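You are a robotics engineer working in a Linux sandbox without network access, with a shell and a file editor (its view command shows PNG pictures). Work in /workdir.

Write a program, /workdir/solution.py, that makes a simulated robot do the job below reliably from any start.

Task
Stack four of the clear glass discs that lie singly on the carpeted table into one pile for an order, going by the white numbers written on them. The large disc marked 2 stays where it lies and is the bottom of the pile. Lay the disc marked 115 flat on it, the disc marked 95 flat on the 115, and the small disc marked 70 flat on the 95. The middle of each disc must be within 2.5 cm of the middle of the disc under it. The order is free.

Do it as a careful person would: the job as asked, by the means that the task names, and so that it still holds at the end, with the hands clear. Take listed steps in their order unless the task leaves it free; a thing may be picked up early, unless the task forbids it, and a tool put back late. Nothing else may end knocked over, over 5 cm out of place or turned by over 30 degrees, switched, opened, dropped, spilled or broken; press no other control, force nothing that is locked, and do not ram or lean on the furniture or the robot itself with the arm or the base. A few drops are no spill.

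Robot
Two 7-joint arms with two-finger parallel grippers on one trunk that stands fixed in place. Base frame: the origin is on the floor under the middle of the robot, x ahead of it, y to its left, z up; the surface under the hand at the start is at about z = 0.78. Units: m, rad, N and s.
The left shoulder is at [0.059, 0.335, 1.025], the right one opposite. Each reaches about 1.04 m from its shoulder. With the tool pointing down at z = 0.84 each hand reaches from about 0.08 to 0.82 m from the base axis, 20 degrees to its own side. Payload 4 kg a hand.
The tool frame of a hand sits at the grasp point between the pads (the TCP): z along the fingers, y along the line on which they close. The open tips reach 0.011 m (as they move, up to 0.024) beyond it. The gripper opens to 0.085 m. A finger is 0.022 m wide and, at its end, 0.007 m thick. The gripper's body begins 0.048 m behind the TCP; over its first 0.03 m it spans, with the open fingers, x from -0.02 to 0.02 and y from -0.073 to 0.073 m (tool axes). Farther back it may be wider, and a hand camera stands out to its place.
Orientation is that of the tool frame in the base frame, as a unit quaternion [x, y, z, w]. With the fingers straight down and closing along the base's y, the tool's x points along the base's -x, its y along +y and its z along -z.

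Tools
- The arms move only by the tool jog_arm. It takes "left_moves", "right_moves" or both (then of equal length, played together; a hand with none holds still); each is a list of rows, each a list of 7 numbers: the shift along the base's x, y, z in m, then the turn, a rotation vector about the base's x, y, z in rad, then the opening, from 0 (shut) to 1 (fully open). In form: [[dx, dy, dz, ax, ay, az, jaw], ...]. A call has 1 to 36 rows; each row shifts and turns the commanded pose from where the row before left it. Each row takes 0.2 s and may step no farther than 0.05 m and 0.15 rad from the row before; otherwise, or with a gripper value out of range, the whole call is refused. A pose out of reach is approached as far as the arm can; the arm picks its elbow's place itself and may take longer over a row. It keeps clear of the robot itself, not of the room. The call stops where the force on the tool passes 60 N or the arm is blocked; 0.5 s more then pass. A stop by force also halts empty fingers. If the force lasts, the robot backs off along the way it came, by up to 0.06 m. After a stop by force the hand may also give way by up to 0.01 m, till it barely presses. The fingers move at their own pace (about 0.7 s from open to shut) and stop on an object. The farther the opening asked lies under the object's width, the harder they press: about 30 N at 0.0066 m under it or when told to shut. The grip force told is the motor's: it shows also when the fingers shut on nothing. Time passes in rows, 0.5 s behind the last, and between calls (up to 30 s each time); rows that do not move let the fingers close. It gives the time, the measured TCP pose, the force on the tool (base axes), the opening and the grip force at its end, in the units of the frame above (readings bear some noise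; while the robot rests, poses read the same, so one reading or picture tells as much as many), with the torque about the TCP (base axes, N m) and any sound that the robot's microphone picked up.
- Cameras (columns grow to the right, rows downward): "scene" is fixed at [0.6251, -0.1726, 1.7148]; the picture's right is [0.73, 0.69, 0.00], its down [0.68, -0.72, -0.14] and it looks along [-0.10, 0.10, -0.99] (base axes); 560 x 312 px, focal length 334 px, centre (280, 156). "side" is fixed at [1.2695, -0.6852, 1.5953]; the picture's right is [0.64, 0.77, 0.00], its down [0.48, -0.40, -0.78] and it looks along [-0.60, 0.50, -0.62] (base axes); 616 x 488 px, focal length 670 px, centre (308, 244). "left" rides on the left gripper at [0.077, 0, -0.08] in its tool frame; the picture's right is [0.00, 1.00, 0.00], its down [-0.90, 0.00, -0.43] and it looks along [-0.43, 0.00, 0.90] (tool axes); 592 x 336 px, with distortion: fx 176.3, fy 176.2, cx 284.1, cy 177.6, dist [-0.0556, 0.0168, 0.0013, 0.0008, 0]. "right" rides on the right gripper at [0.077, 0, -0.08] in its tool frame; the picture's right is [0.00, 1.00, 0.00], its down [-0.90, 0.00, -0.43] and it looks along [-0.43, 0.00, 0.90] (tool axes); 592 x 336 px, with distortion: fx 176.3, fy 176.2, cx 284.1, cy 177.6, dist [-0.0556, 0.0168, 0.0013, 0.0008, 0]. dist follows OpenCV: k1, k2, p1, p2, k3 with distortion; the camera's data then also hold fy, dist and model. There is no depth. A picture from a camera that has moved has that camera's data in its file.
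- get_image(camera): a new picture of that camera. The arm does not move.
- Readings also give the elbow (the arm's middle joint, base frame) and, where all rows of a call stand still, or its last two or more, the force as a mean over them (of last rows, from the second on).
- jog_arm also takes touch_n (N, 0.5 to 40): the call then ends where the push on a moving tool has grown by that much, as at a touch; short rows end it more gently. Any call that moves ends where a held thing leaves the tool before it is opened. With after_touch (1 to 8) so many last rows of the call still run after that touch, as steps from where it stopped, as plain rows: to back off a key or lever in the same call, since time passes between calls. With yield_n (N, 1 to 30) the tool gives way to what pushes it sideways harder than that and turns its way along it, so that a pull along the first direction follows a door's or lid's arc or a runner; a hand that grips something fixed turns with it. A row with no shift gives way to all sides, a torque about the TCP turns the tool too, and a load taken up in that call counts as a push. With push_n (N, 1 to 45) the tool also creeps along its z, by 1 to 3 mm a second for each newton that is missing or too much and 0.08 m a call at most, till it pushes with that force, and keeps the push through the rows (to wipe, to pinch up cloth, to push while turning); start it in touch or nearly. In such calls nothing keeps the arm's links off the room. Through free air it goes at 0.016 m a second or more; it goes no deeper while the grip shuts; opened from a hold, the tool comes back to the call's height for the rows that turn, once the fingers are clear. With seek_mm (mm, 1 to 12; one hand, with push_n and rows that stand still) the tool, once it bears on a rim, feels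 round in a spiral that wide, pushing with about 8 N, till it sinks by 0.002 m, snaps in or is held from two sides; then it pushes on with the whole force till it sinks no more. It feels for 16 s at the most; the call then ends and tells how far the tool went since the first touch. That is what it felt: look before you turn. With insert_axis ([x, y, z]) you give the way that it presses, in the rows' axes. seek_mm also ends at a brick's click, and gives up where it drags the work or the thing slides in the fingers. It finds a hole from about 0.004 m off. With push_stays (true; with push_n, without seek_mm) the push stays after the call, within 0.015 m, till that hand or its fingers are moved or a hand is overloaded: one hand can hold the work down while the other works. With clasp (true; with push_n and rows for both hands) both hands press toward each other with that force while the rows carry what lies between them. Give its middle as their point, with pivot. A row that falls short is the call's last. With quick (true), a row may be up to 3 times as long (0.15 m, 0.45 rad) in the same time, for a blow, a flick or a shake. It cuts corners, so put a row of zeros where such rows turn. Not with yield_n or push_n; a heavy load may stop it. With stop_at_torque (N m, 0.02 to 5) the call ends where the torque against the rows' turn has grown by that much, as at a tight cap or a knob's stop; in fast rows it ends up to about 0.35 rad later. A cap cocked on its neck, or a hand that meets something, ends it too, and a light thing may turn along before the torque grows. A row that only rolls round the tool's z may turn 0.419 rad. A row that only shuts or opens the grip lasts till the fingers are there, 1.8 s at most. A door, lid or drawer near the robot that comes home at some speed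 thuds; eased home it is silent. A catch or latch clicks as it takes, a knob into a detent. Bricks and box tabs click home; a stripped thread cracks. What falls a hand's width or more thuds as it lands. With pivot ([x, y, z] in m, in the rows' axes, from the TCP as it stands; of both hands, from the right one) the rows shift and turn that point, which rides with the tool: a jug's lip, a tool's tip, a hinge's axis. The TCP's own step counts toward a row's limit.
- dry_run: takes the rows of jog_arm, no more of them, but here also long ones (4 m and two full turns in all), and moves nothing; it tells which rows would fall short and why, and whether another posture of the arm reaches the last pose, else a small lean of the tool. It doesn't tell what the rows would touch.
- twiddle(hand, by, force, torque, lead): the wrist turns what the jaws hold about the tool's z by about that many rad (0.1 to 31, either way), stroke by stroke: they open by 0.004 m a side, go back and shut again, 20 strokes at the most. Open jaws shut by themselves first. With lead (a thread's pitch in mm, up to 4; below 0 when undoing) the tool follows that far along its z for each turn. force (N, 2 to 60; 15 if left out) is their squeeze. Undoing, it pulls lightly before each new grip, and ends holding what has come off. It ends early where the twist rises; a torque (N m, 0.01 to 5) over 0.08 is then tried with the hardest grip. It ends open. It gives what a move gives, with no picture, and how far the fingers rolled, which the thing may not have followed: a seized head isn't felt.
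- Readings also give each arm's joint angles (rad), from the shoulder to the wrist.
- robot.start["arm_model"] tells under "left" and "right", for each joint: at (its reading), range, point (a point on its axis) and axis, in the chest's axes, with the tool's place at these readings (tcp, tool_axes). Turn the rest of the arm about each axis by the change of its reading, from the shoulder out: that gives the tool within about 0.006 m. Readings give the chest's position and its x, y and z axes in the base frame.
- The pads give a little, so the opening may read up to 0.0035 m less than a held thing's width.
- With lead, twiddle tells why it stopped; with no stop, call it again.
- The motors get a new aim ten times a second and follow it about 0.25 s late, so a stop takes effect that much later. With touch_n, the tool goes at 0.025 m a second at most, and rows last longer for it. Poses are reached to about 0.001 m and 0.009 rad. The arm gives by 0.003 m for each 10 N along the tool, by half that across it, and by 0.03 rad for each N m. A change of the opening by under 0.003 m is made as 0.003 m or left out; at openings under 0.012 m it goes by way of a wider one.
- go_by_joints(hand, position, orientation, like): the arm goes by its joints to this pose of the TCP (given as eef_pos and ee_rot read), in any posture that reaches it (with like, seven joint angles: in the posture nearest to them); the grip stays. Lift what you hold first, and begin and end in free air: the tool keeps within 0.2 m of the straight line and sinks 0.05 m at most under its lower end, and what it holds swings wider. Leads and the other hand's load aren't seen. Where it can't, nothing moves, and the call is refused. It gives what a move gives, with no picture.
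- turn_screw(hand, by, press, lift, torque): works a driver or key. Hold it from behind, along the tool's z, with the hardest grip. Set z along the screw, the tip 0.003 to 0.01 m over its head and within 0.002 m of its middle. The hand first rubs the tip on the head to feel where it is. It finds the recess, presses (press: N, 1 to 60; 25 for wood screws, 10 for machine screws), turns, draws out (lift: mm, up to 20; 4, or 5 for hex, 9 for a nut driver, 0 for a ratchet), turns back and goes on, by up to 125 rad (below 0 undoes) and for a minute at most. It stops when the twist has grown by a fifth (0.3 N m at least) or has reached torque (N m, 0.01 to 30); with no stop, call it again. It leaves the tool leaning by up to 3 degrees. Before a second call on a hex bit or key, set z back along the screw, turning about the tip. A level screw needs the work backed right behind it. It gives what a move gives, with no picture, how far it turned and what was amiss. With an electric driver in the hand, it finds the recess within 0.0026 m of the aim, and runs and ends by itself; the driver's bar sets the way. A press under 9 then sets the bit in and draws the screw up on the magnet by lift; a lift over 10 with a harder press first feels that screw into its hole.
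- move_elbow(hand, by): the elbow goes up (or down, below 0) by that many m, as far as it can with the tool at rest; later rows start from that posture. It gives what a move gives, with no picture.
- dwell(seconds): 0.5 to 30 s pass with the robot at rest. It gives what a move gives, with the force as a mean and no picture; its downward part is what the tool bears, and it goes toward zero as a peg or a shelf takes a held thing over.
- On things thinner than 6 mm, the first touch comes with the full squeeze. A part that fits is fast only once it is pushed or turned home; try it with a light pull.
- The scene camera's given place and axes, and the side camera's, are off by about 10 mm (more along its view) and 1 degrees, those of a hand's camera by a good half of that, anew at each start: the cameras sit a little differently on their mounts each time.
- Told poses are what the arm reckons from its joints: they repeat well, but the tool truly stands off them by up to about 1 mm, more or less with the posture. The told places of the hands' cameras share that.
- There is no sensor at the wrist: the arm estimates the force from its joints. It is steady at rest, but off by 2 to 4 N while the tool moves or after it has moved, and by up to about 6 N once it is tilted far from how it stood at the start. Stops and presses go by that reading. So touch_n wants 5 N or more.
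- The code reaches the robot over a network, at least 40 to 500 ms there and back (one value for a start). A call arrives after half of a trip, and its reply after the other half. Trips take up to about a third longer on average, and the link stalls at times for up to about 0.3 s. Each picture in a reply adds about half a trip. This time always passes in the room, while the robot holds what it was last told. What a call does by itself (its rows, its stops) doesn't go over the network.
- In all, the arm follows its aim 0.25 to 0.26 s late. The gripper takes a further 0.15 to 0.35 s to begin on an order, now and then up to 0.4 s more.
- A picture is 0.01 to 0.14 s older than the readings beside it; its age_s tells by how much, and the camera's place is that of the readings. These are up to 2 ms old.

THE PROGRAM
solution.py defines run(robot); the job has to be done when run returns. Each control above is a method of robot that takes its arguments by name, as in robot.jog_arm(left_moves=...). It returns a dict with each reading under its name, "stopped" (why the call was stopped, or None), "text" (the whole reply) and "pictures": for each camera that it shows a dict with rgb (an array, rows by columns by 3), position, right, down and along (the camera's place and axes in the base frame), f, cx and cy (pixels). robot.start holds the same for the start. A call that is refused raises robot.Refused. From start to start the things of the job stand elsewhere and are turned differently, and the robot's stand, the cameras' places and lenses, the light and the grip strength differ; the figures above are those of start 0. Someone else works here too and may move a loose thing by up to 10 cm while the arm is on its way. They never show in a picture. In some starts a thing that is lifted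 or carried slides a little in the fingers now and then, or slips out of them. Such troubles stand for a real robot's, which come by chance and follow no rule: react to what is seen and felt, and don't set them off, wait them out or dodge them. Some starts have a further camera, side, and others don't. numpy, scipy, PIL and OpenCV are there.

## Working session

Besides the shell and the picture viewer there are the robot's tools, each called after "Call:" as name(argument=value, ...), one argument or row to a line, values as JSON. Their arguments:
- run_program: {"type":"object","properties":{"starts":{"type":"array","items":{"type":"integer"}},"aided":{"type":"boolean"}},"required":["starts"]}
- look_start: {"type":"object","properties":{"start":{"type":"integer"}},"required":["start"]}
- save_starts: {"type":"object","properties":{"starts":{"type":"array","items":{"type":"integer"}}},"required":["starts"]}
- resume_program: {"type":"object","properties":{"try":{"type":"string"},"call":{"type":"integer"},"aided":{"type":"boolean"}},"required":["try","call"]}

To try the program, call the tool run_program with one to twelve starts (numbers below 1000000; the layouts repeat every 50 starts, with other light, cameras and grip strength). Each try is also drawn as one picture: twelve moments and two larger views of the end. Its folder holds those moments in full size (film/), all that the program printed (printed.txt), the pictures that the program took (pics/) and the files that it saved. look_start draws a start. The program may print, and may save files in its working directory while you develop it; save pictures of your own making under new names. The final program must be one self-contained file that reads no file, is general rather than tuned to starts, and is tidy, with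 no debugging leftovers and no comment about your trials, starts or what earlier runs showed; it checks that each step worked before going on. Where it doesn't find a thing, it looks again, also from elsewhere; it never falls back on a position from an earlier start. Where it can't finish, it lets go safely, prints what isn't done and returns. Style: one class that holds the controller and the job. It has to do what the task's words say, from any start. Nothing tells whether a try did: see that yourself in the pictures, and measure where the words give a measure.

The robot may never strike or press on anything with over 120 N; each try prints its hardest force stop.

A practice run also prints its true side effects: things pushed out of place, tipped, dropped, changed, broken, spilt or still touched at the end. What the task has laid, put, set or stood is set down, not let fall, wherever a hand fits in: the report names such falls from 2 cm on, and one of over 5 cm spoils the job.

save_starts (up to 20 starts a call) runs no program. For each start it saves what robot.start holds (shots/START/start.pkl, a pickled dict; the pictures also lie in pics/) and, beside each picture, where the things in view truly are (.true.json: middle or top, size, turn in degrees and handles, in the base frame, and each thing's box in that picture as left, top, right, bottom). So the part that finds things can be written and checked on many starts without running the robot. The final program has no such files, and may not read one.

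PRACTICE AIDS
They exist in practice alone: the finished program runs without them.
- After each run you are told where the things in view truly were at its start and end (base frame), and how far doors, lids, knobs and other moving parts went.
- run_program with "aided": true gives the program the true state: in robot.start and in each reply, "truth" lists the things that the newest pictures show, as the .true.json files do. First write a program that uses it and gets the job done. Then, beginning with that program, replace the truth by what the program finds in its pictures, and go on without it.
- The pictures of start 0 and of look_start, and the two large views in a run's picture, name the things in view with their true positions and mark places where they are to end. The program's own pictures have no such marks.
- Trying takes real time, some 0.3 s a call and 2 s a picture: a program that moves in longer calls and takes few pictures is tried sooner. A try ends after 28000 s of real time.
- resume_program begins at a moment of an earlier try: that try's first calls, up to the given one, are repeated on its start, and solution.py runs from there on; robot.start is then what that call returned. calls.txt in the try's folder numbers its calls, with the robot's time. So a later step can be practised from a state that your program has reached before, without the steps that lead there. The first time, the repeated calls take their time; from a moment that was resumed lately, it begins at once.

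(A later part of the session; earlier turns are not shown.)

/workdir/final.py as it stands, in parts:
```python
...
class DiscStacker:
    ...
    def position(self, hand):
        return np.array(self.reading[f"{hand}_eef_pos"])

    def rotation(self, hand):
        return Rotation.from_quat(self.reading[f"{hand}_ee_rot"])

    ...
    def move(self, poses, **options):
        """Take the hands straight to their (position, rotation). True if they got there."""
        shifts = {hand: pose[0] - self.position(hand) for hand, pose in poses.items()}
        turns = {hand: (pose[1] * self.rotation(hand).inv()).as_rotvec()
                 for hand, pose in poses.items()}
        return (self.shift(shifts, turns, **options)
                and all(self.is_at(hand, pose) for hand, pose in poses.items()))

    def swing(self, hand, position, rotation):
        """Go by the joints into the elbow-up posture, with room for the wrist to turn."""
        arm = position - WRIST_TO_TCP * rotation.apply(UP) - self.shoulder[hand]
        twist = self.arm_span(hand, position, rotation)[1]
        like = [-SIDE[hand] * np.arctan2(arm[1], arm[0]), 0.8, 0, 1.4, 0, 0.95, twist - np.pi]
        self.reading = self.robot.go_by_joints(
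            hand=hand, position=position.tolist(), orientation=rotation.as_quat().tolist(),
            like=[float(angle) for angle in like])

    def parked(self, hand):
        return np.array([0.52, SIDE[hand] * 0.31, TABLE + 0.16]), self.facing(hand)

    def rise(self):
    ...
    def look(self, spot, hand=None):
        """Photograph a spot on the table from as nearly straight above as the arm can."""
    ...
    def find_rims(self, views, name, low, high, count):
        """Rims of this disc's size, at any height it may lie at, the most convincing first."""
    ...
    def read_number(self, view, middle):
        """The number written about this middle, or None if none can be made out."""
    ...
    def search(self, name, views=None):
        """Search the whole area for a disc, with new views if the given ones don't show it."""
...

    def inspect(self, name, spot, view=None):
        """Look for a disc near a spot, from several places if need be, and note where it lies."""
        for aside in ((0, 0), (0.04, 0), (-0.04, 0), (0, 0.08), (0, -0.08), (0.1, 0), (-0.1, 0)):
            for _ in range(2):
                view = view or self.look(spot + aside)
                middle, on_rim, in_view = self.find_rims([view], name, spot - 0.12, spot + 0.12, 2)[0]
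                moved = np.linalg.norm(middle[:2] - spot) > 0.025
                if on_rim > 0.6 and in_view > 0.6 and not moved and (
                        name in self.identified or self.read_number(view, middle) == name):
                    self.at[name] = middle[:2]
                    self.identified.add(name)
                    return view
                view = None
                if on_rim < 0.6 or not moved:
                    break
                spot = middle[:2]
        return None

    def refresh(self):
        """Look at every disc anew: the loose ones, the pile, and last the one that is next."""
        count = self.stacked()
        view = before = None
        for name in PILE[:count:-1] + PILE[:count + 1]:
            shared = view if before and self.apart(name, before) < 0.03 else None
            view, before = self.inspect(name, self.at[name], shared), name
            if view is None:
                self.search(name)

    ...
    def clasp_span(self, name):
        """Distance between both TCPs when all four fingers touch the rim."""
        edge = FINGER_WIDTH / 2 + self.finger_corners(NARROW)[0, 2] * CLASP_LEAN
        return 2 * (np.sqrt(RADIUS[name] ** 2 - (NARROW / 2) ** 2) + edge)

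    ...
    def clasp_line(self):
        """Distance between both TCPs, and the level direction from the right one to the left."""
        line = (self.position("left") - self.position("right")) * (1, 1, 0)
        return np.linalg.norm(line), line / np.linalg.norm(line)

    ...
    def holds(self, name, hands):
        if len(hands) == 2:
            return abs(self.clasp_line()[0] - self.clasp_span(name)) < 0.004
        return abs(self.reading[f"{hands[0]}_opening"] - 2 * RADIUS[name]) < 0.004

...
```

```bash
cd /workdir && ls shots | tr '\n' ' '; python3 - <<'E'
import json,glob,collections
c=collections.Counter()
for d in sorted(glob.glob('shots/*')):
    f=glob.glob(d+'/**/*scene*.true.json',recursive=True)
    if not f: continue
    t=json.load(open(f[0]))
    t=t if isinstance(t,list) else t.get('things',t)
    c[tuple(sorted((x['name'],tuple(x.get('size',[]))) for x in t))]+=1
for k,v in c.items(): print(v,k)
E
python3 dev/summ.py 'runs/014_*'
```

```text
0 1 10 11 12 13 14 15 16 17 18 19 2 20 21 22 23 24 25 26 27 28 29 3 4 5 6 7 8 9 18 (('raw glass disc', (0.115, 0.115, 0.005)), ('raw glass disc', (0.136, 0.136, 0.005)), ('seamed glass disc', (0.07, 0.07, 0.005)), ('seamed glass disc', (0.095, 0.095, 0.005)))
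6 (('curled sandpaper', ()), ('raw glass disc', (0.115, 0.115, 0.005)), ('raw glass disc', (0.136, 0.136, 0.005)), ('seamed glass disc', (0.07, 0.07, 0.005)), ('seamed glass disc', (0.095, 0.095, 0.005)))
4 (('crumpled tissue', ()), ('curled sandpaper', ()), ('raw glass disc', (0.115, 0.115, 0.005)), ('raw glass disc', (0.136, 0.136, 0.005)), ('seamed glass disc', (0.07, 0.07, 0.005)), ('seamed glass disc', (0.095, 0.095, 0.005)))
1 (('crumpled tissue', ()), ('curled sandpaper', ()), ('paint marker', (0.135, 0.02, 0.018)), ('raw glass disc', (0.1, 0.1, 0.005)), ('raw glass disc', (0.115, 0.115, 0.005)), ('raw glass disc', (0.125, 0.125, 0.005)), ('raw glass disc', (0.13, 0.13, 0.005)), ('raw glass disc', (0.136, 0.136, 0.005)), ('seamed glass disc', (0.07, 0.07, 0.005)), ('seamed glass disc', (0.095, 0.095, 0.005)))
1 (('paint marker', (0.135, 0.02, 0.018)), ('raw glass disc', (0.1, 0.1, 0.005)), ('raw glass disc', (0.115, 0.115, 0.005)), ('raw glass disc', (0.125, 0.125, 0.005)), ('raw glass disc', (0.13, 0.13, 0.005)), ('raw glass disc', (0.136, 0.136, 0.005)), ('seamed glass disc', (0.07, 0.07, 0.005)), ('seamed glass disc', (0.095, 0.095, 0.005)))
014_start2 cal  True 1327 0.38 0.88 | multi 0.68 hit 0.99 cov 1.00 err 0.7 num 0.81/0.49 | sw 6 q3 0.10 q7 -2.42 F 15
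     slide 4.0 3.4 | carry -1.0/-0.7 4.1/4.6 -0.8/-0.9 9.2/9.1 -0.1 14.8 | span -1.4 -1.5 -1.4 -1.6 | tilt 0 0 0
014_start3 cal  True 1308 0.40 0.82 | multi 0.76 hit 0.99 cov 1.00 err 1.0 num 0.74/0.45 | sw 6 q3 0.09 q7 -2.40 F 17
     slide 3.9 4.2 3.2 | carry -0.8/-0.8 4.3/4.2 -0.7/-0.8 9.6/9.1 -0.1 14.8 | span -1.5 -1.4 -1.3 -1.8 | tilt 1 0 0
014_start5 cal  True 1393 0.36 0.84 | multi 0.67 hit 0.96 cov 1.00 err 1.3 num 0.79/0.50 | sw 6 q3 0.14 q7 -2.36 F 14
     slide 3.9 4.1 2.7 | carry -0.9/-1.1 4.4/4.2 -1.0/-1.2 9.2/9.1 -0.6 14.4 | span -2.1 -1.9 -1.4 -1.8 | tilt 1 0 0
014_start6 cal  True 1636 0.31 0.86 | multi 0.65 hit 0.93 cov 1.00 err 0.9 num 0.81/0.52 | sw 6 q3 0.09 q7 -2.29 F 14
     slide 4.0 3.7 | carry -0.7/-1.0 4.4/4.5 -1.1/-0.9 9.4/9.0 -0.3 14.7 | span -1.0 -1.3 -1.0 -1.4 | tilt 1 0 0
014_start7 cal  True 1464 0.41 0.80 | multi 0.64 hit 0.97 cov 1.00 err 1.2 num 0.81/0.51 | sw 6 q3 0.10 q7 -2.52 F 16
     slide 4.5 4.0 | carry -0.6/-0.5 4.5/4.8 -0.7/-0.5 9.4/9.6 0.5 15.2 | span -1.1 -0.9 -1.2 -1.4 | tilt 1 0 0
014_start8 cal  True 1713 0.50 0.83 | multi 0.82 hit 0.96 cov 1.00 err 1.4 num 0.85/0.48 | sw 6 q3 0.11 q7 -2.47 F 16
     slide 4.0 3.9 | carry -0.9/-0.9 4.3/4.3 -1.2/-0.9 9.0/9.1 -0.1 15.1 | span -0.8 -0.8 -0.6 -0.6 | tilt 1 1 0
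014_start9 cal  True 1425 0.35 0.85 | multi 0.69 hit 1.00 cov 1.00 err 2.1 num 0.84/0.48 | sw 6 q3 0.09 q7 -2.62 F 16
     slide 3.7 2.7 | carry -0.8/-1.3 4.2/3.9 -0.7/-1.4 9.5/8.7 -1.1 14.4 | span -2.5 -2.2 -1.5 -1.9 | tilt 0 1 0
014_start10 cal  True 1590 0.35 0.84 | multi 0.75 hit 0.90 cov 1.00 err 2.1 num 0.78/0.46 | sw 6 q3 0.14 q7 -2.44 F 15
     slide 4.1 3.5 18.8 16.3 13.0 9.3 10.7 | carry -0.8/-0.8 4.4/4.4 -0.5/-0.9 9.4/9.1 -0.2 -0.2 -0.1 14.6 | span -1.0 -1.7 -1.3 -1.5 | tilt 1 1 !0 !12 0 [274.1]stopped in row 1 (right hand): the held thing left the tool; the commanded pose is now the measured one ['stopped in row 1 (right hand): the held thin [479.0]stopped in row 7 (right hand): the held thing left the tool; the commanded pose is now the measured one ['stopped in row 7 (right hand): the held thin
```

```bash
cd /workdir && python3 - <<'E'
import json,glob,collections,numpy as np
for d in sorted(glob.glob('shots/*'),key=lambda s:int(s.split('/')[1])):
    things={}
    for f in glob.glob(d+'/**/*.true.json',recursive=True):
        t=json.load(open(f))
        t=t if isinstance(t,list) else t.get('things',t)
        for x in t:
            things[(x['name'],tuple(x.get('size',[])))]=x.get('centre') or x.get('top') or x.get('middle')
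    print(d[6:],' '.join(f"{k[0][:5] if 'disc' not in k[0] else int(k[1][0]*1000)}:({v[0]:.2f},{v[1]:.2f})" for k,v in sorted(things.items()) if v))
E
```

```text
0 115:(0.62,-0.30) 136:(0.53,0.00) 70:(0.80,-0.06) 95:(0.68,0.13)
1 115:(0.63,-0.28) 136:(0.59,-0.03) 70:(0.88,-0.09) 95:(0.57,0.16)
2 curle:(0.82,-0.38) 115:(0.59,-0.20) 136:(0.53,0.04) 70:(0.77,0.01) 95:(0.67,0.20)
3 115:(0.67,-0.28) 136:(0.61,-0.01) 70:(0.86,-0.02) 95:(0.61,0.14)
4 115:(0.69,-0.22) 136:(0.63,0.05) 70:(0.85,0.03) 95:(0.59,0.22)
5 115:(0.64,-0.29) 136:(0.53,-0.02) 70:(0.83,-0.04) 95:(0.71,0.08)
6 115:(0.61,-0.34) 136:(0.57,-0.03) 70:(0.78,-0.13) 95:(0.59,0.15)
7 115:(0.71,-0.33) 136:(0.59,-0.04) 70:(0.82,-0.09) 95:(0.58,0.12)
8 115:(0.66,-0.36) 136:(0.58,-0.05) 70:(0.77,-0.07) 95:(0.56,0.12)
9 115:(0.56,-0.27) 136:(0.53,0.00) 70:(0.79,-0.03) 95:(0.52,0.15)
10 curle:(0.87,-0.43) 115:(0.66,-0.28) 136:(0.58,0.00) 70:(0.83,-0.03) 95:(0.61,0.20)
11 115:(0.70,-0.23) 136:(0.63,0.00) 70:(0.84,-0.04) 95:(0.78,0.09)
12 115:(0.67,-0.29) 136:(0.63,0.00) 70:(0.88,-0.04) 95:(0.69,0.16)
13 curle:(0.87,-0.48) 115:(0.63,-0.28) 136:(0.59,-0.06) 70:(0.86,-0.08) 95:(0.60,0.09)
14 115:(0.66,-0.35) 136:(0.58,-0.05) 70:(0.78,-0.11) 95:(0.73,0.04)
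15 115:(0.60,-0.28) 136:(0.58,0.00) 70:(0.82,-0.04) 95:(0.52,0.20)
16 115:(0.70,-0.30) 136:(0.61,-0.03) 70:(0.86,-0.07) 95:(0.55,0.14)
17 crump:(0.73,-0.60) curle:(0.82,-0.43) 115:(0.57,-0.31) 136:(0.50,-0.00) 70:(0.79,-0.07) 95:(0.57,0.15)
18 crump:(0.73,-0.60) curle:(0.82,-0.43) paint:(0.96,0.31) 100:(0.87,0.46) 115:(0.60,-0.28) 125:(0.87,0.47) 130:(0.87,0.47) 136:(0.53,0.00) 70:(0.76,-0.02) 95:(0.53,0.14)
19 paint:(0.81,0.31) 100:(0.72,0.46) 115:(0.41,-0.20) 125:(0.72,0.47) 130:(0.72,0.47) 136:(0.38,0.00) 70:(0.67,-0.04) 95:(0.50,0.17)
20 115:(0.68,-0.20) 136:(0.58,0.03) 70:(0.79,0.00) 95:(0.53,0.20)
21 115:(0.73,-0.29) 136:(0.63,0.00) 70:(0.89,-0.04) 95:(0.62,0.17)
22 crump:(0.78,-0.55) curle:(0.87,-0.38) 115:(0.68,-0.21) 136:(0.63,0.04) 70:(0.87,0.02) 95:(0.55,0.22)
23 crump:(0.78,-0.55) curle:(0.87,-0.38) 115:(0.62,-0.17) 136:(0.58,0.05) 70:(0.84,0.01) 95:(0.72,0.18)
24 curle:(0.87,-0.43) 115:(0.70,-0.28) 136:(0.58,0.00) 70:(0.74,-0.08) 95:(0.55,0.15)
25 crump:(0.73,-0.65) curle:(0.82,-0.48) 115:(0.65,-0.31) 136:(0.53,-0.05) 70:(0.75,-0.07) 95:(0.48,0.12)
26 115:(0.72,-0.28) 136:(0.58,0.00) 70:(0.81,-0.02) 95:(0.58,0.13)
27 curle:(0.87,-0.48) 115:(0.61,-0.33) 136:(0.58,-0.05) 70:(0.81,-0.09) 95:(0.63,0.10)
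28 115:(0.61,-0.23) 136:(0.58,0.00) 70:(0.87,-0.02) 95:(0.67,0.16)
29 curle:(0.92,-0.43) 115:(0.66,-0.28) 136:(0.63,0.00) 70:(0.89,-0.03) 95:(0.72,0.14)
```

View /workdir/start0/pics/000_side.png

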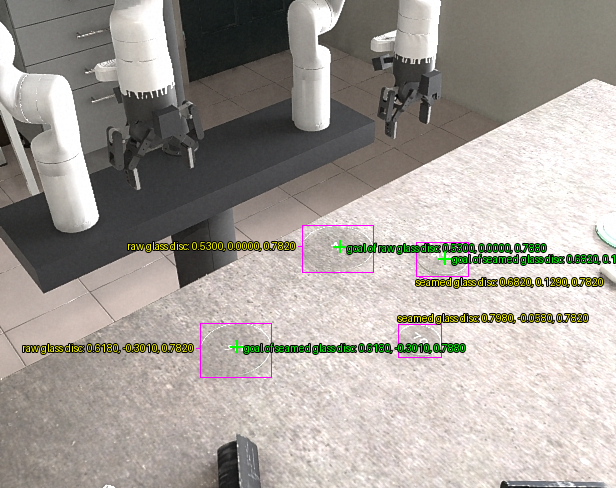

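```bash
cd /workdir && cp final.py dev/final_v14.py && python3 - <<'E'
import pickle,numpy as np,glob
P=[]
for d in sorted(glob.glob('shots/*'),key=lambda s:int(s.split('/')[1])):
    s=pickle.load(open(d+'/start.pkl','rb'))
    P.append(np.r_[s['left_eef_pos'],s['right_eef_pos'],s['chest position']])
P=np.array(P);np.set_printoptions(precision=3,suppress=True,linewidth=200)
print(P.min(0));print(P.max(0))
E
for r in 010_start19 011_start69 013_start119; do ls runs/$r | tr '\n' ' '; tail -n 3 runs/$r/printed.txt | cut -c1-200; done
```

```text
[ 0.421  0.07   0.969  0.314 -0.695  0.964 -0.    -0.     1.025]
[ 0.569  0.269  1.068  0.571 -0.156  1.07   0.     0.     1.025]
calls.txt film film.png log.txt pics printed.txt solution.py 0.034 115 (0.002, 0) span 1.4 1.3 z -0.6 -1.2 tilt 3 [0.797, 0.809] F 11.3
0.034 115 (-0.004, 0.002) span 1.1 1.0 z -0.8 -1.0 tilt 3 [0.796, 0.81] F 9.9
0.034 115 (0.007, -0.003) span 3.3 3.3 z -0.6 -1.2 tilt 2 [0.798, 0.808] F 11.9
calls.txt film film.png log.txt pics printed.txt solution.py 0.034 115 (0.002, 0) span 1.3 1.3 z -0.4 -0.3 tilt 2 [0.786, 0.797] F 6.9
0.034 115 (-0.004, 0.002) span 1.7 1.9 z -0.7 -0.4 tilt 3 [0.786, 0.798] F 8.1
0.034 115 (0.007, -0.003) span 4.3 4.3 z -0.5 -0.5 tilt 0 [0.78, 0.785] F 11.5
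calls.txt film film.png log.txt pics printed.txt solution.py 0.013 115 (0.002, 0) span 1.4 1.2 tilt 1 [0.789, 0.795] F 13.0
0.013 115 (-0.004, 0.002) span 1.5 1.4 tilt 1 [0.789, 0.797] F 9.3
0.013 115 (0.007, -0.003) span 2.5 2.5 tilt 0 [0.79, 0.795] F 8.7
```

```bash
cd /workdir && python3 - <<'E'
s=open('final.py').read()
a=s.index('    def inspect(self, name, spot, view=None):'); b=s.index('    def refresh(self):')
s=s[:a]+'''    def inspect(self, name, spot, view=None):
        """Look for a disc near a spot, from several places if need be, and note where it lies."""
        near = spot - 0.12, spot + 0.12
        for aside in ((0, 0), (0.04, 0), (-0.04, 0), (0, 0.08), (0, -0.08), (0.1, 0), (-0.1, 0)):
            view = view or self.look(spot + aside)
            middle, on_rim, in_view = self.find_rims([view], name, *near, 2)[0]
            if on_rim > 0.6 and np.linalg.norm(middle[:2] - spot) > 0.025:
                view = self.look(middle[:2])
                middle, on_rim, in_view = self.find_rims([view], name, *near, 2)[0]
            known = name in self.identified and on_rim > 0.75
            if min(on_rim, in_view) > 0.6 and (known or self.read_number(view, middle) == name):
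                self.at[name] = middle[:2]
                self.identified.add(name)
                return view
            view = None
        return None

'''+s[b:]
s=s.replace('''        self.reading = self.robot.go_by_joints(
            hand=hand, position=position.tolist(), orientation=rotation.as_quat().tolist(),
            like=[float(angle) for angle in like])
''','''        try:
            self.reading = self.robot.go_by_joints(
                hand=hand, position=position.tolist(), orientation=rotation.as_quat().tolist(),
                like=[float(angle) for angle in like])
        except self.robot.Refused:
            self.move({hand: (position, rotation)})
''')
s=s.replace("return abs(self.clasp_line()[0] - self.clasp_span(name)) < 0.004","return -0.005 < self.clasp_line()[0] - self.clasp_span(name) < 0.003")
open('final.py','w').write(s)
E
diff dev/final_v14.py final.py | head -80; python3 -c "import final"
```

```text
165,167c165,170
<         self.reading = self.robot.go_by_joints(
<             hand=hand, position=position.tolist(), orientation=rotation.as_quat().tolist(),
<             like=[float(angle) for angle in like])
---
>         try:
>             self.reading = self.robot.go_by_joints(
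>                 hand=hand, position=position.tolist(), orientation=rotation.as_quat().tolist(),
>                 like=[float(angle) for angle in like])
>         except self.robot.Refused:
>             self.move({hand: (position, rotation)})
469a473
>         near = spot - 0.12, spot + 0.12
471,483c475,485
<             for _ in range(2):
<                 view = view or self.look(spot + aside)
<                 middle, on_rim, in_view = self.find_rims([view], name, spot - 0.12, spot + 0.12, 2)[0]
<                 moved = np.linalg.norm(middle[:2] - spot) > 0.025
<                 if on_rim > 0.6 and in_view > 0.6 and not moved and (
<                         name in self.identified or self.read_number(view, middle) == name):
<                     self.at[name] = middle[:2]
<                     self.identified.add(name)
<                     return view
<                 view = None
<                 if on_rim < 0.6 or not moved:
<                     break
<                 spot = middle[:2]
---
>             view = view or self.look(spot + aside)
>             middle, on_rim, in_view = self.find_rims([view], name, *near, 2)[0]
>             if on_rim > 0.6 and np.linalg.norm(middle[:2] - spot) > 0.025:
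>                 view = self.look(middle[:2])
>                 middle, on_rim, in_view = self.find_rims([view], name, *near, 2)[0]
>             known = name in self.identified and on_rim > 0.75
>             if min(on_rim, in_view) > 0.6 and (known or self.read_number(view, middle) == name):
>                 self.at[name] = middle[:2]
>                 self.identified.add(name)
>                 return view
>             view = None
649c651
<             return abs(self.clasp_line()[0] - self.clasp_span(name)) < 0.004
---
>             return -0.005 < self.clasp_line()[0] - self.clasp_span(name) < 0.003
```

Call:
run_program(
  starts=[12,13,14,15,16,17,18,19],
  aided=true,
)

```text
start 12: the program ran to its end; ended at 379 s after 307 calls; force stops 0; side effects: none; picture: runs/015_start12/film.png
truly, at the start (base frame, m): raw glass disc middle [0.674, -0.294, 0.782], turned 108.0 degrees; raw glass disc middle [0.63, 0.0, 0.782], turned -90.0 degrees; seamed glass disc middle [0.694, 0.161, 0.782], turned 89.0 degrees; seamed glass disc middle [0.875, -0.039, 0.782], turned 89.0 degrees
truly, at the end (base frame, m): raw glass disc middle [0.63, 0.001, 0.787], turned 110.0 degrees; raw glass disc middle [0.63, 0.0, 0.782], turned -90.0 degrees; seamed glass disc middle [0.628, 0.0, 0.792], turned 89.0 degrees; seamed glass disc middle [0.628, 0.0, 0.797], turned 86.0 degrees; curled sandpaper middle [0.921, -0.432, 0.801], its own corners [[0.958, -0.457, 0.83], [0.883, -0.41, 0.83], [0.892, -0.394, 0.81], [0.968, -0.44, 0.809]], 36% lying open
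Stacked; mm off the disc below: 115: 1, 95: 2, 70: 0
s115 c115 s95 c95 s70 s70 c70 t 378.8 pics 38

start 13: the program ran to its end; ended at 377 s after 261 calls; force stops 0; side effects: none; picture: runs/015_start13/film.png
truly, at the start (base frame, m): raw glass disc middle [0.632, -0.276, 0.782], turned 91.0 degrees; raw glass disc middle [0.594, -0.059, 0.782], turned -174.0 degrees; seamed glass disc middle [0.6, 0.09, 0.782], turned -100.0 degrees; seamed glass disc middle [0.864, -0.08, 0.782], turned -171.0 degrees; curled sandpaper middle [0.871, -0.482, 0.801], its own corners [[0.908, -0.507, 0.83], [0.833, -0.46, 0.83], [0.842, -0.444, 0.81], [0.918, -0.49, 0.809]], 36% lying open
truly, at the end (base frame, m): raw glass disc middle [0.593, -0.058, 0.787], turned 93.0 degrees; raw glass disc middle [0.594, -0.059, 0.782], turned -174.0 degrees; seamed glass disc middle [0.591, -0.057, 0.792], turned -99.0 degrees; seamed glass disc middle [0.591, -0.057, 0.797], turned -163.0 degrees; curled sandpaper middle [0.871, -0.482, 0.801], its own corners [[0.908, -0.507, 0.83], [0.833, -0.46, 0.83], [0.842, -0.444, 0.81], [0.918, -0.49, 0.809]], 36% lying open; raw glass disc middle [0.92, 0.414, 0.792], turned -10.0 degrees; raw glass disc middle [0.92, 0.417, 0.787], turned -50.0 degrees; raw glass disc middle [0.92, 0.42, 0.782], turned -90.0 degrees
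Stacked; mm off the disc below: 115: 2, 95: 2, 70: 0
s115 c115 c95 s70 c70 s70 t 376.6 pics 34

start 14: the program ran to its end; ended at 341 s after 277 calls; force stops 0; side effects: none; picture: runs/015_start14/film.png
truly, at the start (base frame, m): raw glass disc middle [0.661, -0.352, 0.782], turned -159.0 degrees; raw glass disc middle [0.58, -0.05, 0.782], turned -90.0 degrees; seamed glass disc middle [0.729, 0.04, 0.782], turned 151.0 degrees; seamed glass disc middle [0.78, -0.114, 0.782], turned -39.0 degrees
truly, at the end (base frame, m): raw glass disc middle [0.579, -0.049, 0.787], turned -157.0 degrees; raw glass disc middle [0.58, -0.05, 0.782], turned -90.0 degrees; seamed glass disc middle [0.578, -0.049, 0.792], turned 152.0 degrees; seamed glass disc middle [0.578, -0.049, 0.797], turned -39.0 degrees; curled sandpaper middle [0.871, -0.482, 0.801], its own corners [[0.908, -0.507, 0.83], [0.833, -0.46, 0.83], [0.842, -0.444, 0.81], [0.917, -0.49, 0.809]], 36% lying open; raw glass disc middle [0.92, 0.414, 0.792], turned -10.0 degrees; raw glass disc middle [0.92, 0.417, 0.787], turned -50.0 degrees; raw glass disc middle [0.92, 0.42, 0.782], turned -90.0 degrees
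Stacked; mm off the disc below: 115: 2, 95: 1, 70: 0
s115 c115 s95 c95 s70 c70 t 341.0 pics 36

start 15: the program ran to its end; ended at 331 s after 258 calls; force stops 0; side effects: none; picture: runs/015_start15/film.png
truly, at the start (base frame, m): raw glass disc middle [0.597, -0.284, 0.782], turned -173.0 degrees; raw glass disc middle [0.58, 0.0, 0.782], turned -90.0 degrees; seamed glass disc middle [0.524, 0.196, 0.782], turned -84.0 degrees; seamed glass disc middle [0.824, -0.037, 0.782], turned -121.0 degrees
truly, at the end (base frame, m): raw glass disc middle [0.58, 0.001, 0.787], turned -171.0 degrees; raw glass disc middle [0.58, 0.0, 0.782], turned -90.0 degrees; seamed glass disc middle [0.579, 0.002, 0.792], turned -84.0 degrees; seamed glass disc middle [0.58, 0.003, 0.797], turned -123.0 degrees; curled sandpaper middle [0.871, -0.432, 0.801], its own corners [[0.908, -0.457, 0.83], [0.833, -0.41, 0.83], [0.842, -0.394, 0.81], [0.917, -0.44, 0.809]], 36% lying open; crumpled tissue middle [0.784, -0.6, 0.796], its own corners [[0.755, -0.575, 0.78], [0.761, -0.629, 0.792], [0.806, -0.62, 0.78], [0.81, -0.59, 0.79]], 26% lying open
Stacked; mm off the disc below: 115: 1, 95: 1, 70: 2
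s115 c115 c95 s70 c70 t 331.3 pics 33

start 16: the program ran to its end; ended at 354 s after 259 calls; force stops 0; side effects: none; picture: runs/015_start16/film.png
truly, at the start (base frame, m): raw glass disc middle [0.698, -0.302, 0.782], turned -53.0 degrees; raw glass disc middle [0.613, -0.032, 0.782], turned -178.0 degrees; seamed glass disc middle [0.545, 0.142, 0.782], turned 124.0 degrees; seamed glass disc middle [0.858, -0.075, 0.782], turned 103.0 degrees
truly, at the end (base frame, m): raw glass disc middle [0.612, -0.031, 0.787], turned -51.0 degrees; raw glass disc middle [0.613, -0.032, 0.782], turned -178.0 degrees; seamed glass disc middle [0.61, -0.03, 0.792], turned 124.0 degrees; seamed glass disc middle [0.611, -0.031, 0.797], turned 104.0 degrees; curled sandpaper middle [0.871, -0.482, 0.801], its own corners [[0.908, -0.507, 0.83], [0.833, -0.46, 0.83], [0.842, -0.444, 0.81], [0.917, -0.49, 0.809]], 36% lying open; raw glass disc middle [0.92, 0.414, 0.792], turned -10.0 degrees; raw glass disc middle [0.92, 0.417, 0.787], turned -50.0 degrees; raw glass disc middle [0.92, 0.42, 0.782], turned -90.0 degrees
Stacked; mm off the disc below: 115: 2, 95: 2, 70: 1
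s115 c115 c95 s70 c70 t 353.5 pics 33

start 17: the program ran to its end; ended at 344 s after 252 calls; force stops 0; side effects: none; picture: runs/015_start17/film.png
truly, at the start (base frame, m): raw glass disc middle [0.57, -0.311, 0.782], turned -44.0 degrees; raw glass disc middle [0.501, -0.004, 0.782], turned 114.0 degrees; seamed glass disc middle [0.575, 0.155, 0.782], turned -5.0 degrees; seamed glass disc middle [0.786, -0.068, 0.782], turned -70.0 degrees; curled sandpaper middle [0.821, -0.432, 0.801], its own corners [[0.858, -0.457, 0.83], [0.783, -0.41, 0.83], [0.792, -0.394, 0.81], [0.867, -0.44, 0.809]], 36% lying open; crumpled tissue middle [0.734, -0.6, 0.796], its own corners [[0.705, -0.575, 0.78], [0.711, -0.629, 0.792], [0.756, -0.62, 0.78], [0.76, -0.59, 0.79]], 26% lying open
truly, at the end (base frame, m): raw glass disc middle [0.501, -0.004, 0.787], turned -42.0 degrees; raw glass disc middle [0.501, -0.004, 0.782], turned 114.0 degrees; seamed glass disc middle [0.5, -0.004, 0.792], turned -5.0 degrees; seamed glass disc middle [0.499, -0.003, 0.797], turned -71.0 degrees; curled sandpaper middle [0.821, -0.432, 0.801], its own corners [[0.858, -0.457, 0.83], [0.783, -0.41, 0.83], [0.792, -0.394, 0.81], [0.867, -0.44, 0.809]], 36% lying open; crumpled tissue middle [0.734, -0.6, 0.796], its own corners [[0.705, -0.575, 0.78], [0.711, -0.629, 0.792], [0.756, -0.62, 0.78], [0.76, -0.59, 0.79]], 26% lying open; raw glass disc middle [0.87, 0.464, 0.792], turned -10.0 degrees; raw glass disc middle [0.87, 0.467, 0.787], turned -50.0 degrees; raw glass disc middle [0.87, 0.47, 0.782], turned -90.0 degrees
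Stacked; mm off the disc below: 115: 1, 95: 1, 70: 1
s115 c115 c95 s70 c70 t 344.4 pics 33

start 18: the program ran to its end; ended at 385 s after 275 calls; force stops 0; side effects: none; picture: runs/015_start18/film.png
truly, at the start (base frame, m): raw glass disc middle [0.598, -0.275, 0.782], turned -159.0 degrees; raw glass disc middle [0.53, 0.0, 0.782], turned -90.0 degrees; seamed glass disc middle [0.527, 0.145, 0.782], turned 84.0 degrees; seamed glass disc middle [0.757, -0.018, 0.782], turned -115.0 degrees; curled sandpaper middle [0.821, -0.432, 0.801], its own corners [[0.858, -0.457, 0.83], [0.783, -0.41, 0.83], [0.792, -0.394, 0.81], [0.868, -0.44, 0.809]], 36% lying open; raw glass disc middle [0.87, 0.464, 0.792], turned -10.0 degrees; crumpled tissue middle [0.734, -0.6, 0.796], its own corners [[0.705, -0.575, 0.78], [0.711, -0.629, 0.792], [0.756, -0.62, 0.78], [0.76, -0.59, 0.79]], 26% lying open; raw glass disc middle [0.87, 0.467, 0.787], turned -50.0 degrees; raw glass disc middle [0.87, 0.47, 0.782], turned -90.0 degrees; paint marker middle [0.96, 0.31, 0.789], turned -15.0 degrees
truly, at the end (base frame, m): raw glass disc middle [0.529, -0.001, 0.787], turned -156.0 degrees; raw glass disc middle [0.53, 0.0, 0.782], turned -90.0 degrees; seamed glass disc middle [0.528, -0.001, 0.792], turned 86.0 degrees; seamed glass disc middle [0.53, -0.001, 0.797], turned -117.0 degrees; curled sandpaper middle [0.821, -0.432, 0.801], its own corners [[0.858, -0.457, 0.83], [0.783, -0.41, 0.83], [0.792, -0.394, 0.81], [0.868, -0.44, 0.809]], 36% lying open; crumpled tissue middle [0.734, -0.6, 0.796], its own corners [[0.705, -0.575, 0.78], [0.711, -0.629, 0.792], [0.756, -0.62, 0.78], [0.76, -0.59, 0.79]], 26% lying open
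Stacked; mm off the disc below: 115: 1, 95: 1, 70: 2
s115 c115 s95 c95 s70 c70 t 384.5 pics 36

start 19: the program ran to its end; ended at 270 s after 200 calls; force stops 0; side effects: none; picture: runs/015_start19/film.png
truly, at the start (base frame, m): raw glass disc middle [0.41, -0.2, 0.782], turned -90.0 degrees; raw glass disc middle [0.38, 0.0, 0.782], turned -90.0 degrees; seamed glass disc middle [0.503, 0.174, 0.782], turned 73.0 degrees; seamed glass disc middle [0.67, -0.035, 0.782], turned -167.0 degrees; raw glass disc middle [0.72, 0.464, 0.792], turned -10.0 degrees; raw glass disc middle [0.72, 0.467, 0.787], turned -50.0 degrees; paint marker middle [0.81, 0.31, 0.789], turned -15.0 degrees; raw glass disc middle [0.72, 0.47, 0.782], turned -90.0 degrees
truly, at the end (base frame, m): raw glass disc middle [0.381, 0.001, 0.787], turned -89.0 degrees; raw glass disc middle [0.38, 0.0, 0.782], turned -90.0 degrees; seamed glass disc middle [0.382, 0.002, 0.792], turned 73.0 degrees; seamed glass disc middle [0.381, 0.002, 0.797], turned -166.0 degrees; curled sandpaper middle [0.671, -0.432, 0.801], its own corners [[0.708, -0.457, 0.83], [0.633, -0.41, 0.83], [0.642, -0.394, 0.81], [0.718, -0.44, 0.809]], 36% lying open; crumpled tissue middle [0.584, -0.6, 0.796], its own corners [[0.555, -0.575, 0.78], [0.561, -0.629, 0.792], [0.606, -0.62, 0.78], [0.61, -0.59, 0.79]], 26% lying open; paint marker middle [0.81, 0.31, 0.789], turned -15.0 degrees; grinder switch middle [0.747, 0.665, 0.833], turned to -7.0 degrees (shut -7.0, open 7.0)
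truly, parts that move: grinder switch turns from -7 (shut) to 7 (open) degrees: -7 at the start, -7 to -7 on the way, -7 at the end
Stacked; mm off the disc below: 115: 2, 95: 1, 70: 0
c115 c95 c70 t 270.0 pics 27
```

```bash
cd /workdir && python3 dev/summ.py 'runs/015_*' | cut -c1-330; grep -E "SLIDE|CARRY|FELT|HELD|RIM|stopped" runs/015_start13/log.txt | tail -32 | cut -c1-230
```

```text
015_start12 cal  True 1442 0.34 0.81 | multi 0.63 hit 0.96 cov 1.00 err 0.9 num 0.78/0.48 | sw 6 q3 0.10 q7 -2.38 F 15
     slide 3.7 4.1 3.1 3.7 | carry -0.8/-1.1 4.5/4.1 -0.7/-1.2 9.5/9.1 -0.5 14.4 | span -1.3 -1.5 -1.4 -1.5 | tilt 0 0 0
015_start13 cal  True 1577 0.38 0.84 | multi 0.70 hit 0.92 cov 1.00 err 1.5 num 0.79/0.51 | sw 6 q3 0.11 q7 -2.46 F 16
     slide 4.0 3.4 18.9 | carry -1.0/-0.8 4.4/4.0 -0.8/-0.9 9.4/9.5 -0.2 | span -1.2 -1.1 -1.2 -1.4 | tilt 0 0 !0 [342.1]stopped in row 5 (right hand): the held thing left the tool; the commanded pose is now the measured one ['stopped in row 5 (right hand): the held thin
015_start14 cal  True 1387 0.35 0.85 | multi 0.71 hit 0.93 cov 1.00 err 1.1 num 0.82/0.49 | sw 6 q3 0.11 q7 -2.48 F 15
     slide 4.5 4.0 4.2 | carry -0.9/-0.3 4.4/4.8 -0.9/-0.2 9.4/9.8 0.4 15.4 | span -1.6 -2.0 -1.8 -1.9 | tilt 0 0 0
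015_start15 cal  True 1411 0.45 0.82 | multi 0.64 hit 0.89 cov 1.00 err 1.8 num 0.85/0.49 | sw 6 q3 0.10 q7 -2.34 F 16
     slide 4.2 4.0 | carry -1.0/-0.6 3.8/4.7 -1.3/-0.4 9.0/9.7 0.2 15.1 | span -1.5 -1.8 -0.9 -1.0 | tilt 1 3 0
015_start16 cal  True 1465 0.35 0.87 | multi 0.74 hit 0.97 cov 1.00 err 1.3 num 0.75/0.48 | sw 6 q3 0.11 q7 -2.44 F 16
     slide 4.6 3.5 | carry -0.9/-0.6 4.2/4.2 -0.6/-0.7 9.2/9.2 0.1 15.0 | span -1.0 -1.2 -1.3 -1.4 | tilt 1 1 0
015_start17 cal  True 1529 0.38 0.92 | multi 0.69 hit 0.99 cov 1.00 err 1.2 num 0.85/0.49 | sw 6 q3 0.09 q7 -2.35 F 15
     slide 4.1 3.8 | carry -0.3/-0.8 4.6/4.5 -0.6/-0.9 9.6/9.3 -0.2 14.6 | span -0.9 -0.9 -1.0 -1.4 | tilt 0 1 0
015_start18 cal  True 1595 0.40 0.90 | multi 0.70 hit 0.97 cov 1.00 err 1.6 num 0.80/0.46 | sw 6 q3 0.09 q7 -2.28 F 16
     slide 4.1 4.3 3.8 | carry -0.5/-0.9 4.5/4.1 -0.7/-0.9 9.3/9.3 -0.1 19.6 | span -2.2 -2.1 -1.8 -2.2 | tilt 1 1 0 [373.0]stopped in row 1 (right hand): the held thing left the tool; the commanded pose is now the measured one ['stopped in row 1 (right hand): the held thin
015_start19 cal  True 1632 0.41 0.81 | multi 0.60 hit 1.00 cov 1.00 err 1.6 num 0.81/0.48 | sw 6 q3 0.10 q7 -2.50 F 18
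     slide | carry -0.5/-1.3 4.3/3.7 -0.8/-1.9 9.2/8.6 -1.3 14.3 | span -2.2 -1.7 -1.4 -1.9 | tilt 1 4 0
[205.6] RIM 70 view 23 n 1 [ 0.8642 -0.0789  0.7829] hit 0.97 cov 1.00 err [0.2 1.1 0.9] others [0.57, 0.61, 0.54, 0.38, 0.32] 0.2
[210.2] RIM 2 view 24 n 1 [ 0.5938 -0.0584  0.7833] hit 1.00 cov 1.00 err [-0.2  0.6  1.3] others [0.29] 0.1
[210.2] RIM 115 view 24 n 1 [ 0.5925 -0.0576  0.7894] hit 0.99 cov 1.00 err [-0.5  0.4  2.4] others [0.49, 0.35] 0.1
[214.6] RIM 95 view 25 n 1 [0.6004 0.0902 0.7843] hit 1.00 cov 1.00 err [0.4 0.2 2.3] others [0.36, 0.33, 0.32] 0.2
[214.6] CARRY 95 [0.6004 0.0902] {'left': array([-0.0222,  0.0609,  0.0253]), 'right': array([ 0.0222, -0.0609,  0.0253])}
[232.3] FELT True [np.float64(-0.8), np.float64(-0.9)]
[252.6] HELD True {'name': 'seamed glass disc', 'centre': [0.592, -0.058, 0.798], 'size': [0.095, 0.095, 0.005], 'yaw': -100.0, 'tilt': 0, 'foot_top_z': [0.795, 0.8]} drop [ 0.5925 -0.0576]
[260.6] FELT True [np.float64(9.4), np.float64(9.5)]
[270.4] RIM 2 view 27 n 1 [ 0.594  -0.0585  0.7837] hit 1.00 cov 1.00 err [-0.   0.5  1.7] others [0.38] 0.1
[270.4] RIM 115 view 27 n 1 [ 0.5926 -0.0577  0.7897] hit 1.00 cov 1.00 err [-0.4  1.3  2.7] others [0.42, 0.42, 0.29] 0.1
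[270.4] RIM 95 view 27 n 1 [ 0.591  -0.0566  0.7942] hit 1.00 cov 1.00 err [0.  0.4 2.2] others [0.36, 0.36, 0.35] 0.2
[274.2] RIM 70 view 28 n 1 [ 0.8643 -0.0792  0.7829] hit 0.99 cov 1.00 err [0.3 0.8 0.9] others [0.43, 0.43, 0.39, 0.36] 0.2
[274.2] SLIDE 70 [ 0.8643 -0.0792] [ 0.7106 -0.1235]
[289.3] FELT True [np.float64(3.4)]
[310.0] RIM 2 view 29 n 1 [ 0.5937 -0.0585  0.7834] hit 1.00 cov 1.00 err [-0.3  0.5  1.4] others [0.38] 0.1
[310.0] RIM 115 view 29 n 1 [ 0.5924 -0.0576  0.7894] hit 1.00 cov 1.00 err [-0.6  1.4  2.4] others [0.43, 0.42, 0.36] 0.1
[310.0] RIM 95 view 29 n 1 [ 0.5908 -0.0566  0.7941] hit 1.00 cov 1.00 err [-0.2  0.4  2.1] others [0.39, 0.36, 0.22] 0.2
[313.6] RIM 70 view 30 n 1 [ 0.7162 -0.1246  0.7838] hit 0.97 cov 1.00 err [0.2 0.4 1.8] others [0.62, 0.44, 0.39, 0.38, 0.36] 0.2
[313.6] CARRY 70 [ 0.7162 -0.1246] {'right': array([-0.    , -0.    ,  0.0109])}
[329.8] FELT True [np.float64(-0.2)]
[342.1]   mv r d[-42.4  22.4   0. ] p[ 0.6081 -0.0655  0.8229] F[-1.7  0.4  0.1] o0.0628 stopped in row 5 (right hand): the held thing left the tool; the commanded pose is now the measured one ['stopped in row 5 (right hand): the 
[343.4] HELD False {'name': 'seamed glass disc', 'centre': [0.618, -0.071, 0.797], 'size': [0.07, 0.07, 0.005], 'yaw': -164.0, 'tilt': 0, 'foot_top_z': [0.795, 0.8]} drop [ 0.5908 -0.0566]
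[351.6] RIM 2 view 32 n 1 [ 0.5937 -0.0585  0.7836] hit 0.93 cov 1.00 err [-0.3  0.5  1.6] others [0.36] 0.1
[351.6] RIM 115 view 32 n 1 [ 0.5926 -0.0578  0.79  ] hit 0.94 cov 1.00 err [-0.4  1.2  3. ] others [0.4, 0.39, 0.29] 0.1
[351.6] RIM 95 view 32 n 1 [ 0.591  -0.0567  0.7947] hit 1.00 cov 1.00 err [-0.   0.3  2.7] others [0.43, 0.43, 0.32] 0.2
[351.6] RIM 70 view 32 n 1 [ 0.6178 -0.0702  0.7997] hit 0.92 cov 1.00 err [-0.2  0.8  2.7] others [0.56, 0.54, 0.46, 0.39, 0.36] 0.2
[351.6] SLIDE 70 [ 0.6178 -0.0702] [ 0.591  -0.0567]
[365.2] FELT True [np.float64(18.9)]
[373.1] RIM 2 view 33 n 1 [ 0.5935 -0.0584  0.7836] hit 1.00 cov 1.00 err [-0.5  0.6  1.6] others [0.36] 0.1
[373.1] RIM 115 view 33 n 1 [ 0.5922 -0.0576  0.7897] hit 1.00 cov 1.00 err [-0.8  0.4  2.7] others [0.42, 0.38, 0.28] 0.1
[373.1] RIM 95 view 33 n 1 [ 0.5905 -0.0564  0.7942] hit 1.00 cov 1.00 err [-0.5  0.6  2.2] others [0.4, 0.36, 0.26] 0.2
[373.1] RIM 70 view 33 n 1 [ 0.5905 -0.0568  0.7993] hit 1.00 cov 1.00 err [-0.5  0.2  2.3] others [0.57, 0.56, 0.47, 0.47] 0.2
```

```bash
cd /workdir && awk '/CARRY 70/{f=1} f' runs/015_start18/log.txt | tail -24 | cut -c1-210; grep -n "FELT" runs/015_start12/log.txt | head -0; grep -E "SLIDE|CARRY" runs/015_start12/log.txt | cut -c1-150
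```

```text
[356.2]   mv r d[0. 0. 0.] p[ 0.6788 -0.0295  0.7966] F[-1.2 -0.2  2.3] o0.0695  
[358.0]   mv r d[ 0.  0. 27.] p[ 0.6782 -0.0298  0.8215] F[-1.4  0.5 -0.5] o0.0695  
[359.0]   mv r d[0.6 0.3 2.1] p[ 0.6788 -0.0292  0.8229] F[-0.1 -0.8 -1.6] o0.0695  
[361.1]   mv r d[-37.5   6.9   0.7] p[ 0.6407 -0.0225  0.8241] F[-1.   0.  -0.7] o0.0695  
[363.2]   mv r d[-36.9   7.4  -0.5] p[ 0.6041 -0.0153  0.8239] F[-1.1 -0.2 -1.2] o0.0695  
[365.3]   mv r d[-37.8   7.4  -0.3] p[ 0.566  -0.0073  0.8234] F[-0.6  0.6  0.2] o0.0695  
[367.4]   mv r d[-37.3   6.6   0.2] p[ 0.5294 -0.0013  0.8234] F[-0.6  0.4 -0.4] o0.0695  
[368.6]   mv r d[-0.7  0.6 -6.8] p[ 0.5289 -0.0006  0.8164] F[-1.   0.6  0. ] o0.0695  
[369.8] HELD True {'name': 'seamed glass disc', 'centre': [0.529, -0.001, 0.803], 'size': [0.07, 0.07, 0.005], 'yaw': -116.0, 'tilt': 0, 'foot_top_z': [0.8, 0.805]} drop [ 0.5287 -0.0007]
[371.0]   mv r d[-0. -0. -1.] p[ 0.529  -0.0004  0.8156] F[-1.3 -0.4  0.3] o0.0695  
[371.9]   mv r d[-0. -0. -1.] p[0.5295 0.0002 0.8183] F[-1.9  0.8  2. ] o0.0627  
[373.0]   mv r d[-0. -0. -1.] p[0.5295 0.0003 0.8186] F[-1.3  0.4 -0.4] o0.0612 stopped in row 1 (right hand): the held thing left the tool; the commanded pose is now the measured one ['stopped in row 1 (right 
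[373.0] FELT True [np.float64(19.6)]
[373.9]   mv r d[0. 0. 1.] p[0.5291 0.0002 0.8192] F[-1.4  0.9 -0.4] o0.0645  
[376.2]   mv r d[0. 0. 0.] p[0.5292 0.0003 0.8194] F[-1.2  1.1 -0.7] o0.0851  
[377.5]   mv r d[ 0.  0. 15.] p[0.5293 0.0003 0.834 ] F[-1.2  0.3  0. ] o0.0851  
[378.6]   mv r d[ 0.  0. 36.] p[0.5292 0.0003 0.8704] F[-1.5  0.5 -0.6] o0.0851  
[379.7]   mv l d[ 1.1  0.2 -0.6] p[0.5197 0.3105 0.9396] F[-1.3 -1.7 -1.6] o0.0141 r d[ 1.2 61.5 34.6] p[0.5304 0.0624 0.9049] F[-1.3 -0.6 -0.3] o0.0156  
[379.7] travel True [0.082, 0.456, 0.063, 1.627, -0.033, 1.061, -1.583] [0.714, 0.838, 0.042, 1.03, -0.028, 1.279, -2.246]
[380.9] RIM 2 view 35 n 1 [0.5301 0.0008 0.7833] hit 1.00 cov 1.00 err [0.1 0.8 1.3] others [0.41] 0.1
[380.9] RIM 115 view 35 n 1 [0.5294 0.0004 0.789 ] hit 1.00 cov 1.00 err [0.4 1.4 2. ] others [0.39, 0.38] 0.1
[380.9] RIM 95 view 35 n 1 [0.5285 0.0004 0.7939] hit 1.00 cov 1.00 err [0.5 1.4 1.9] others [0.43, 0.4, 0.3] 0.2
[380.9] RIM 70 view 35 n 1 [0.5303 0.0002 0.7991] hit 1.00 cov 1.00 err [0.3 1.2 2.1] others [0.52, 0.42, 0.39, 0.33] 0.2
[384.5]   mv l d[ 0.3 -0.6  0.3] p[0.5196 0.3088 0.9396] F[-0.4 -0.8  0.1] o0.0141 r d[ -10.6 -372.5   35.2] p[ 0.5193 -0.3101  0.9395] F[-0.9  1.1  0.8] o0.0136  
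[93.0] SLIDE 115 [ 0.6738 -0.2942] [ 0.6117 -0.1801]
[133.2] CARRY 115 [ 0.6169 -0.1815] {'left': array([-0.013 ,  0.0738,  0.0253]), 'right': array([ 0.013 , -0.0738,  0.0253])}
[189.0] SLIDE 95 [0.6939 0.1611] [0.6067 0.1699]
[219.6] CARRY 95 [0.6092 0.1689] {'left': array([0.0113, 0.0639, 0.0253]), 'right': array([-0.0113, -0.0639,  0.0253])}
[272.1] SLIDE 70 [ 0.8755 -0.0383] [ 0.7067 -0.105 ]
[306.3] SLIDE 70 [ 0.735  -0.1004] [ 0.7067 -0.1044]
[330.6] CARRY 70 [ 0.708  -0.1052] {'right': array([-0.    , -0.    ,  0.0109])}
```

```bash
cd /workdir && cat > dev/moved.py <<'E'
import sys,re,glob,numpy as np
for d in sorted(sum([glob.glob(a) for a in sys.argv[1:]],[])):
    last={};acted=set();out=[];seq=[]
    for l in open(d+'/log.txt'):
        m=re.search(r'\] (SLIDE|CARRY) (\d+)',l)
        if m: acted.add(m[2])
        m=re.search(r'^\[(\S+)\] RIM (\d+) view \d+ n 1 \[(.*?)\] hit (\S+) cov (\S+)',l)
        if m and float(m[4])>0.75 and float(m[5])>0.6:
            p=np.array(list(map(float,m[3].split())))[:2]
            if m[2] in last and m[2] not in acted and np.linalg.norm(p-last[m[2]])>0.004: out.append((m[1],m[2],last[m[2]],p))
            last[m[2]]=p; acted.discard(m[2])
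            if len(seq)<4: seq.append(f"{m[2]}:{p[0]:.3f},{p[1]:.3f}")
    print(d[5:],*seq,out)
E
python3 dev/moved.py 'runs/012_*' 'runs/014_*' 'runs/015_*'
```

```text
012_start1 70:0.875,-0.085 95:0.574,0.158 115:0.631,-0.284 2:0.587,-0.034 []
012_start11 70:0.842,-0.041 95:0.782,0.095 115:0.699,-0.226 2:0.630,0.000 []
012_start21 70:0.893,-0.037 95:0.617,0.173 115:0.727,-0.286 2:0.630,0.000 []
012_start25 70:0.751,-0.068 95:0.481,0.123 115:0.648,-0.307 2:0.530,-0.050 []
012_start29 70:0.890,-0.033 95:0.719,0.141 115:0.661,-0.277 2:0.630,-0.000 []
012_start4 70:0.852,0.033 95:0.595,0.223 115:0.691,-0.221 2:0.630,0.050 []
014_start10 70:0.828,-0.033 95:0.606,0.198 115:0.659,-0.281 2:0.580,0.001 []
014_start2 70:0.767,0.009 95:0.671,0.203 115:0.593,-0.200 2:0.532,0.040 []
014_start3 70:0.864,-0.023 95:0.608,0.136 115:0.671,-0.275 2:0.606,-0.006 []
014_start5 70:0.829,-0.038 95:0.708,0.079 115:0.634,-0.293 2:0.530,-0.022 []
014_start6 70:0.777,-0.134 95:0.591,0.147 115:0.609,-0.336 2:0.567,-0.033 []
014_start7 70:0.826,-0.089 95:0.575,0.122 115:0.708,-0.326 2:0.593,-0.036 []
014_start8 70:0.772,-0.072 95:0.562,0.122 115:0.656,-0.358 2:0.580,-0.050 []
014_start9 70:0.791,-0.031 95:0.523,0.147 115:0.563,-0.273 2:0.529,0.001 []
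015_start12 70:0.876,-0.038 95:0.694,0.161 115:0.674,-0.294 2:0.630,-0.000 []
015_start13 70:0.864,-0.079 95:0.601,0.090 115:0.632,-0.276 2:0.594,-0.058 []
015_start14 70:0.780,-0.113 95:0.728,0.040 115:0.661,-0.351 2:0.580,-0.049 []
015_start15 70:0.825,-0.036 95:0.525,0.197 115:0.598,-0.284 2:0.581,0.001 []
015_start16 70:0.858,-0.074 95:0.545,0.142 115:0.698,-0.301 2:0.613,-0.031 []
015_start17 70:0.786,-0.068 95:0.576,0.155 115:0.570,-0.311 2:0.501,-0.004 []
015_start18 70:0.757,-0.017 95:0.528,0.145 115:0.598,-0.274 2:0.531,0.000 []
015_start19 70:0.669,-0.034 95:0.504,0.174 115:0.409,-0.199 2:0.379,0.001 []
```

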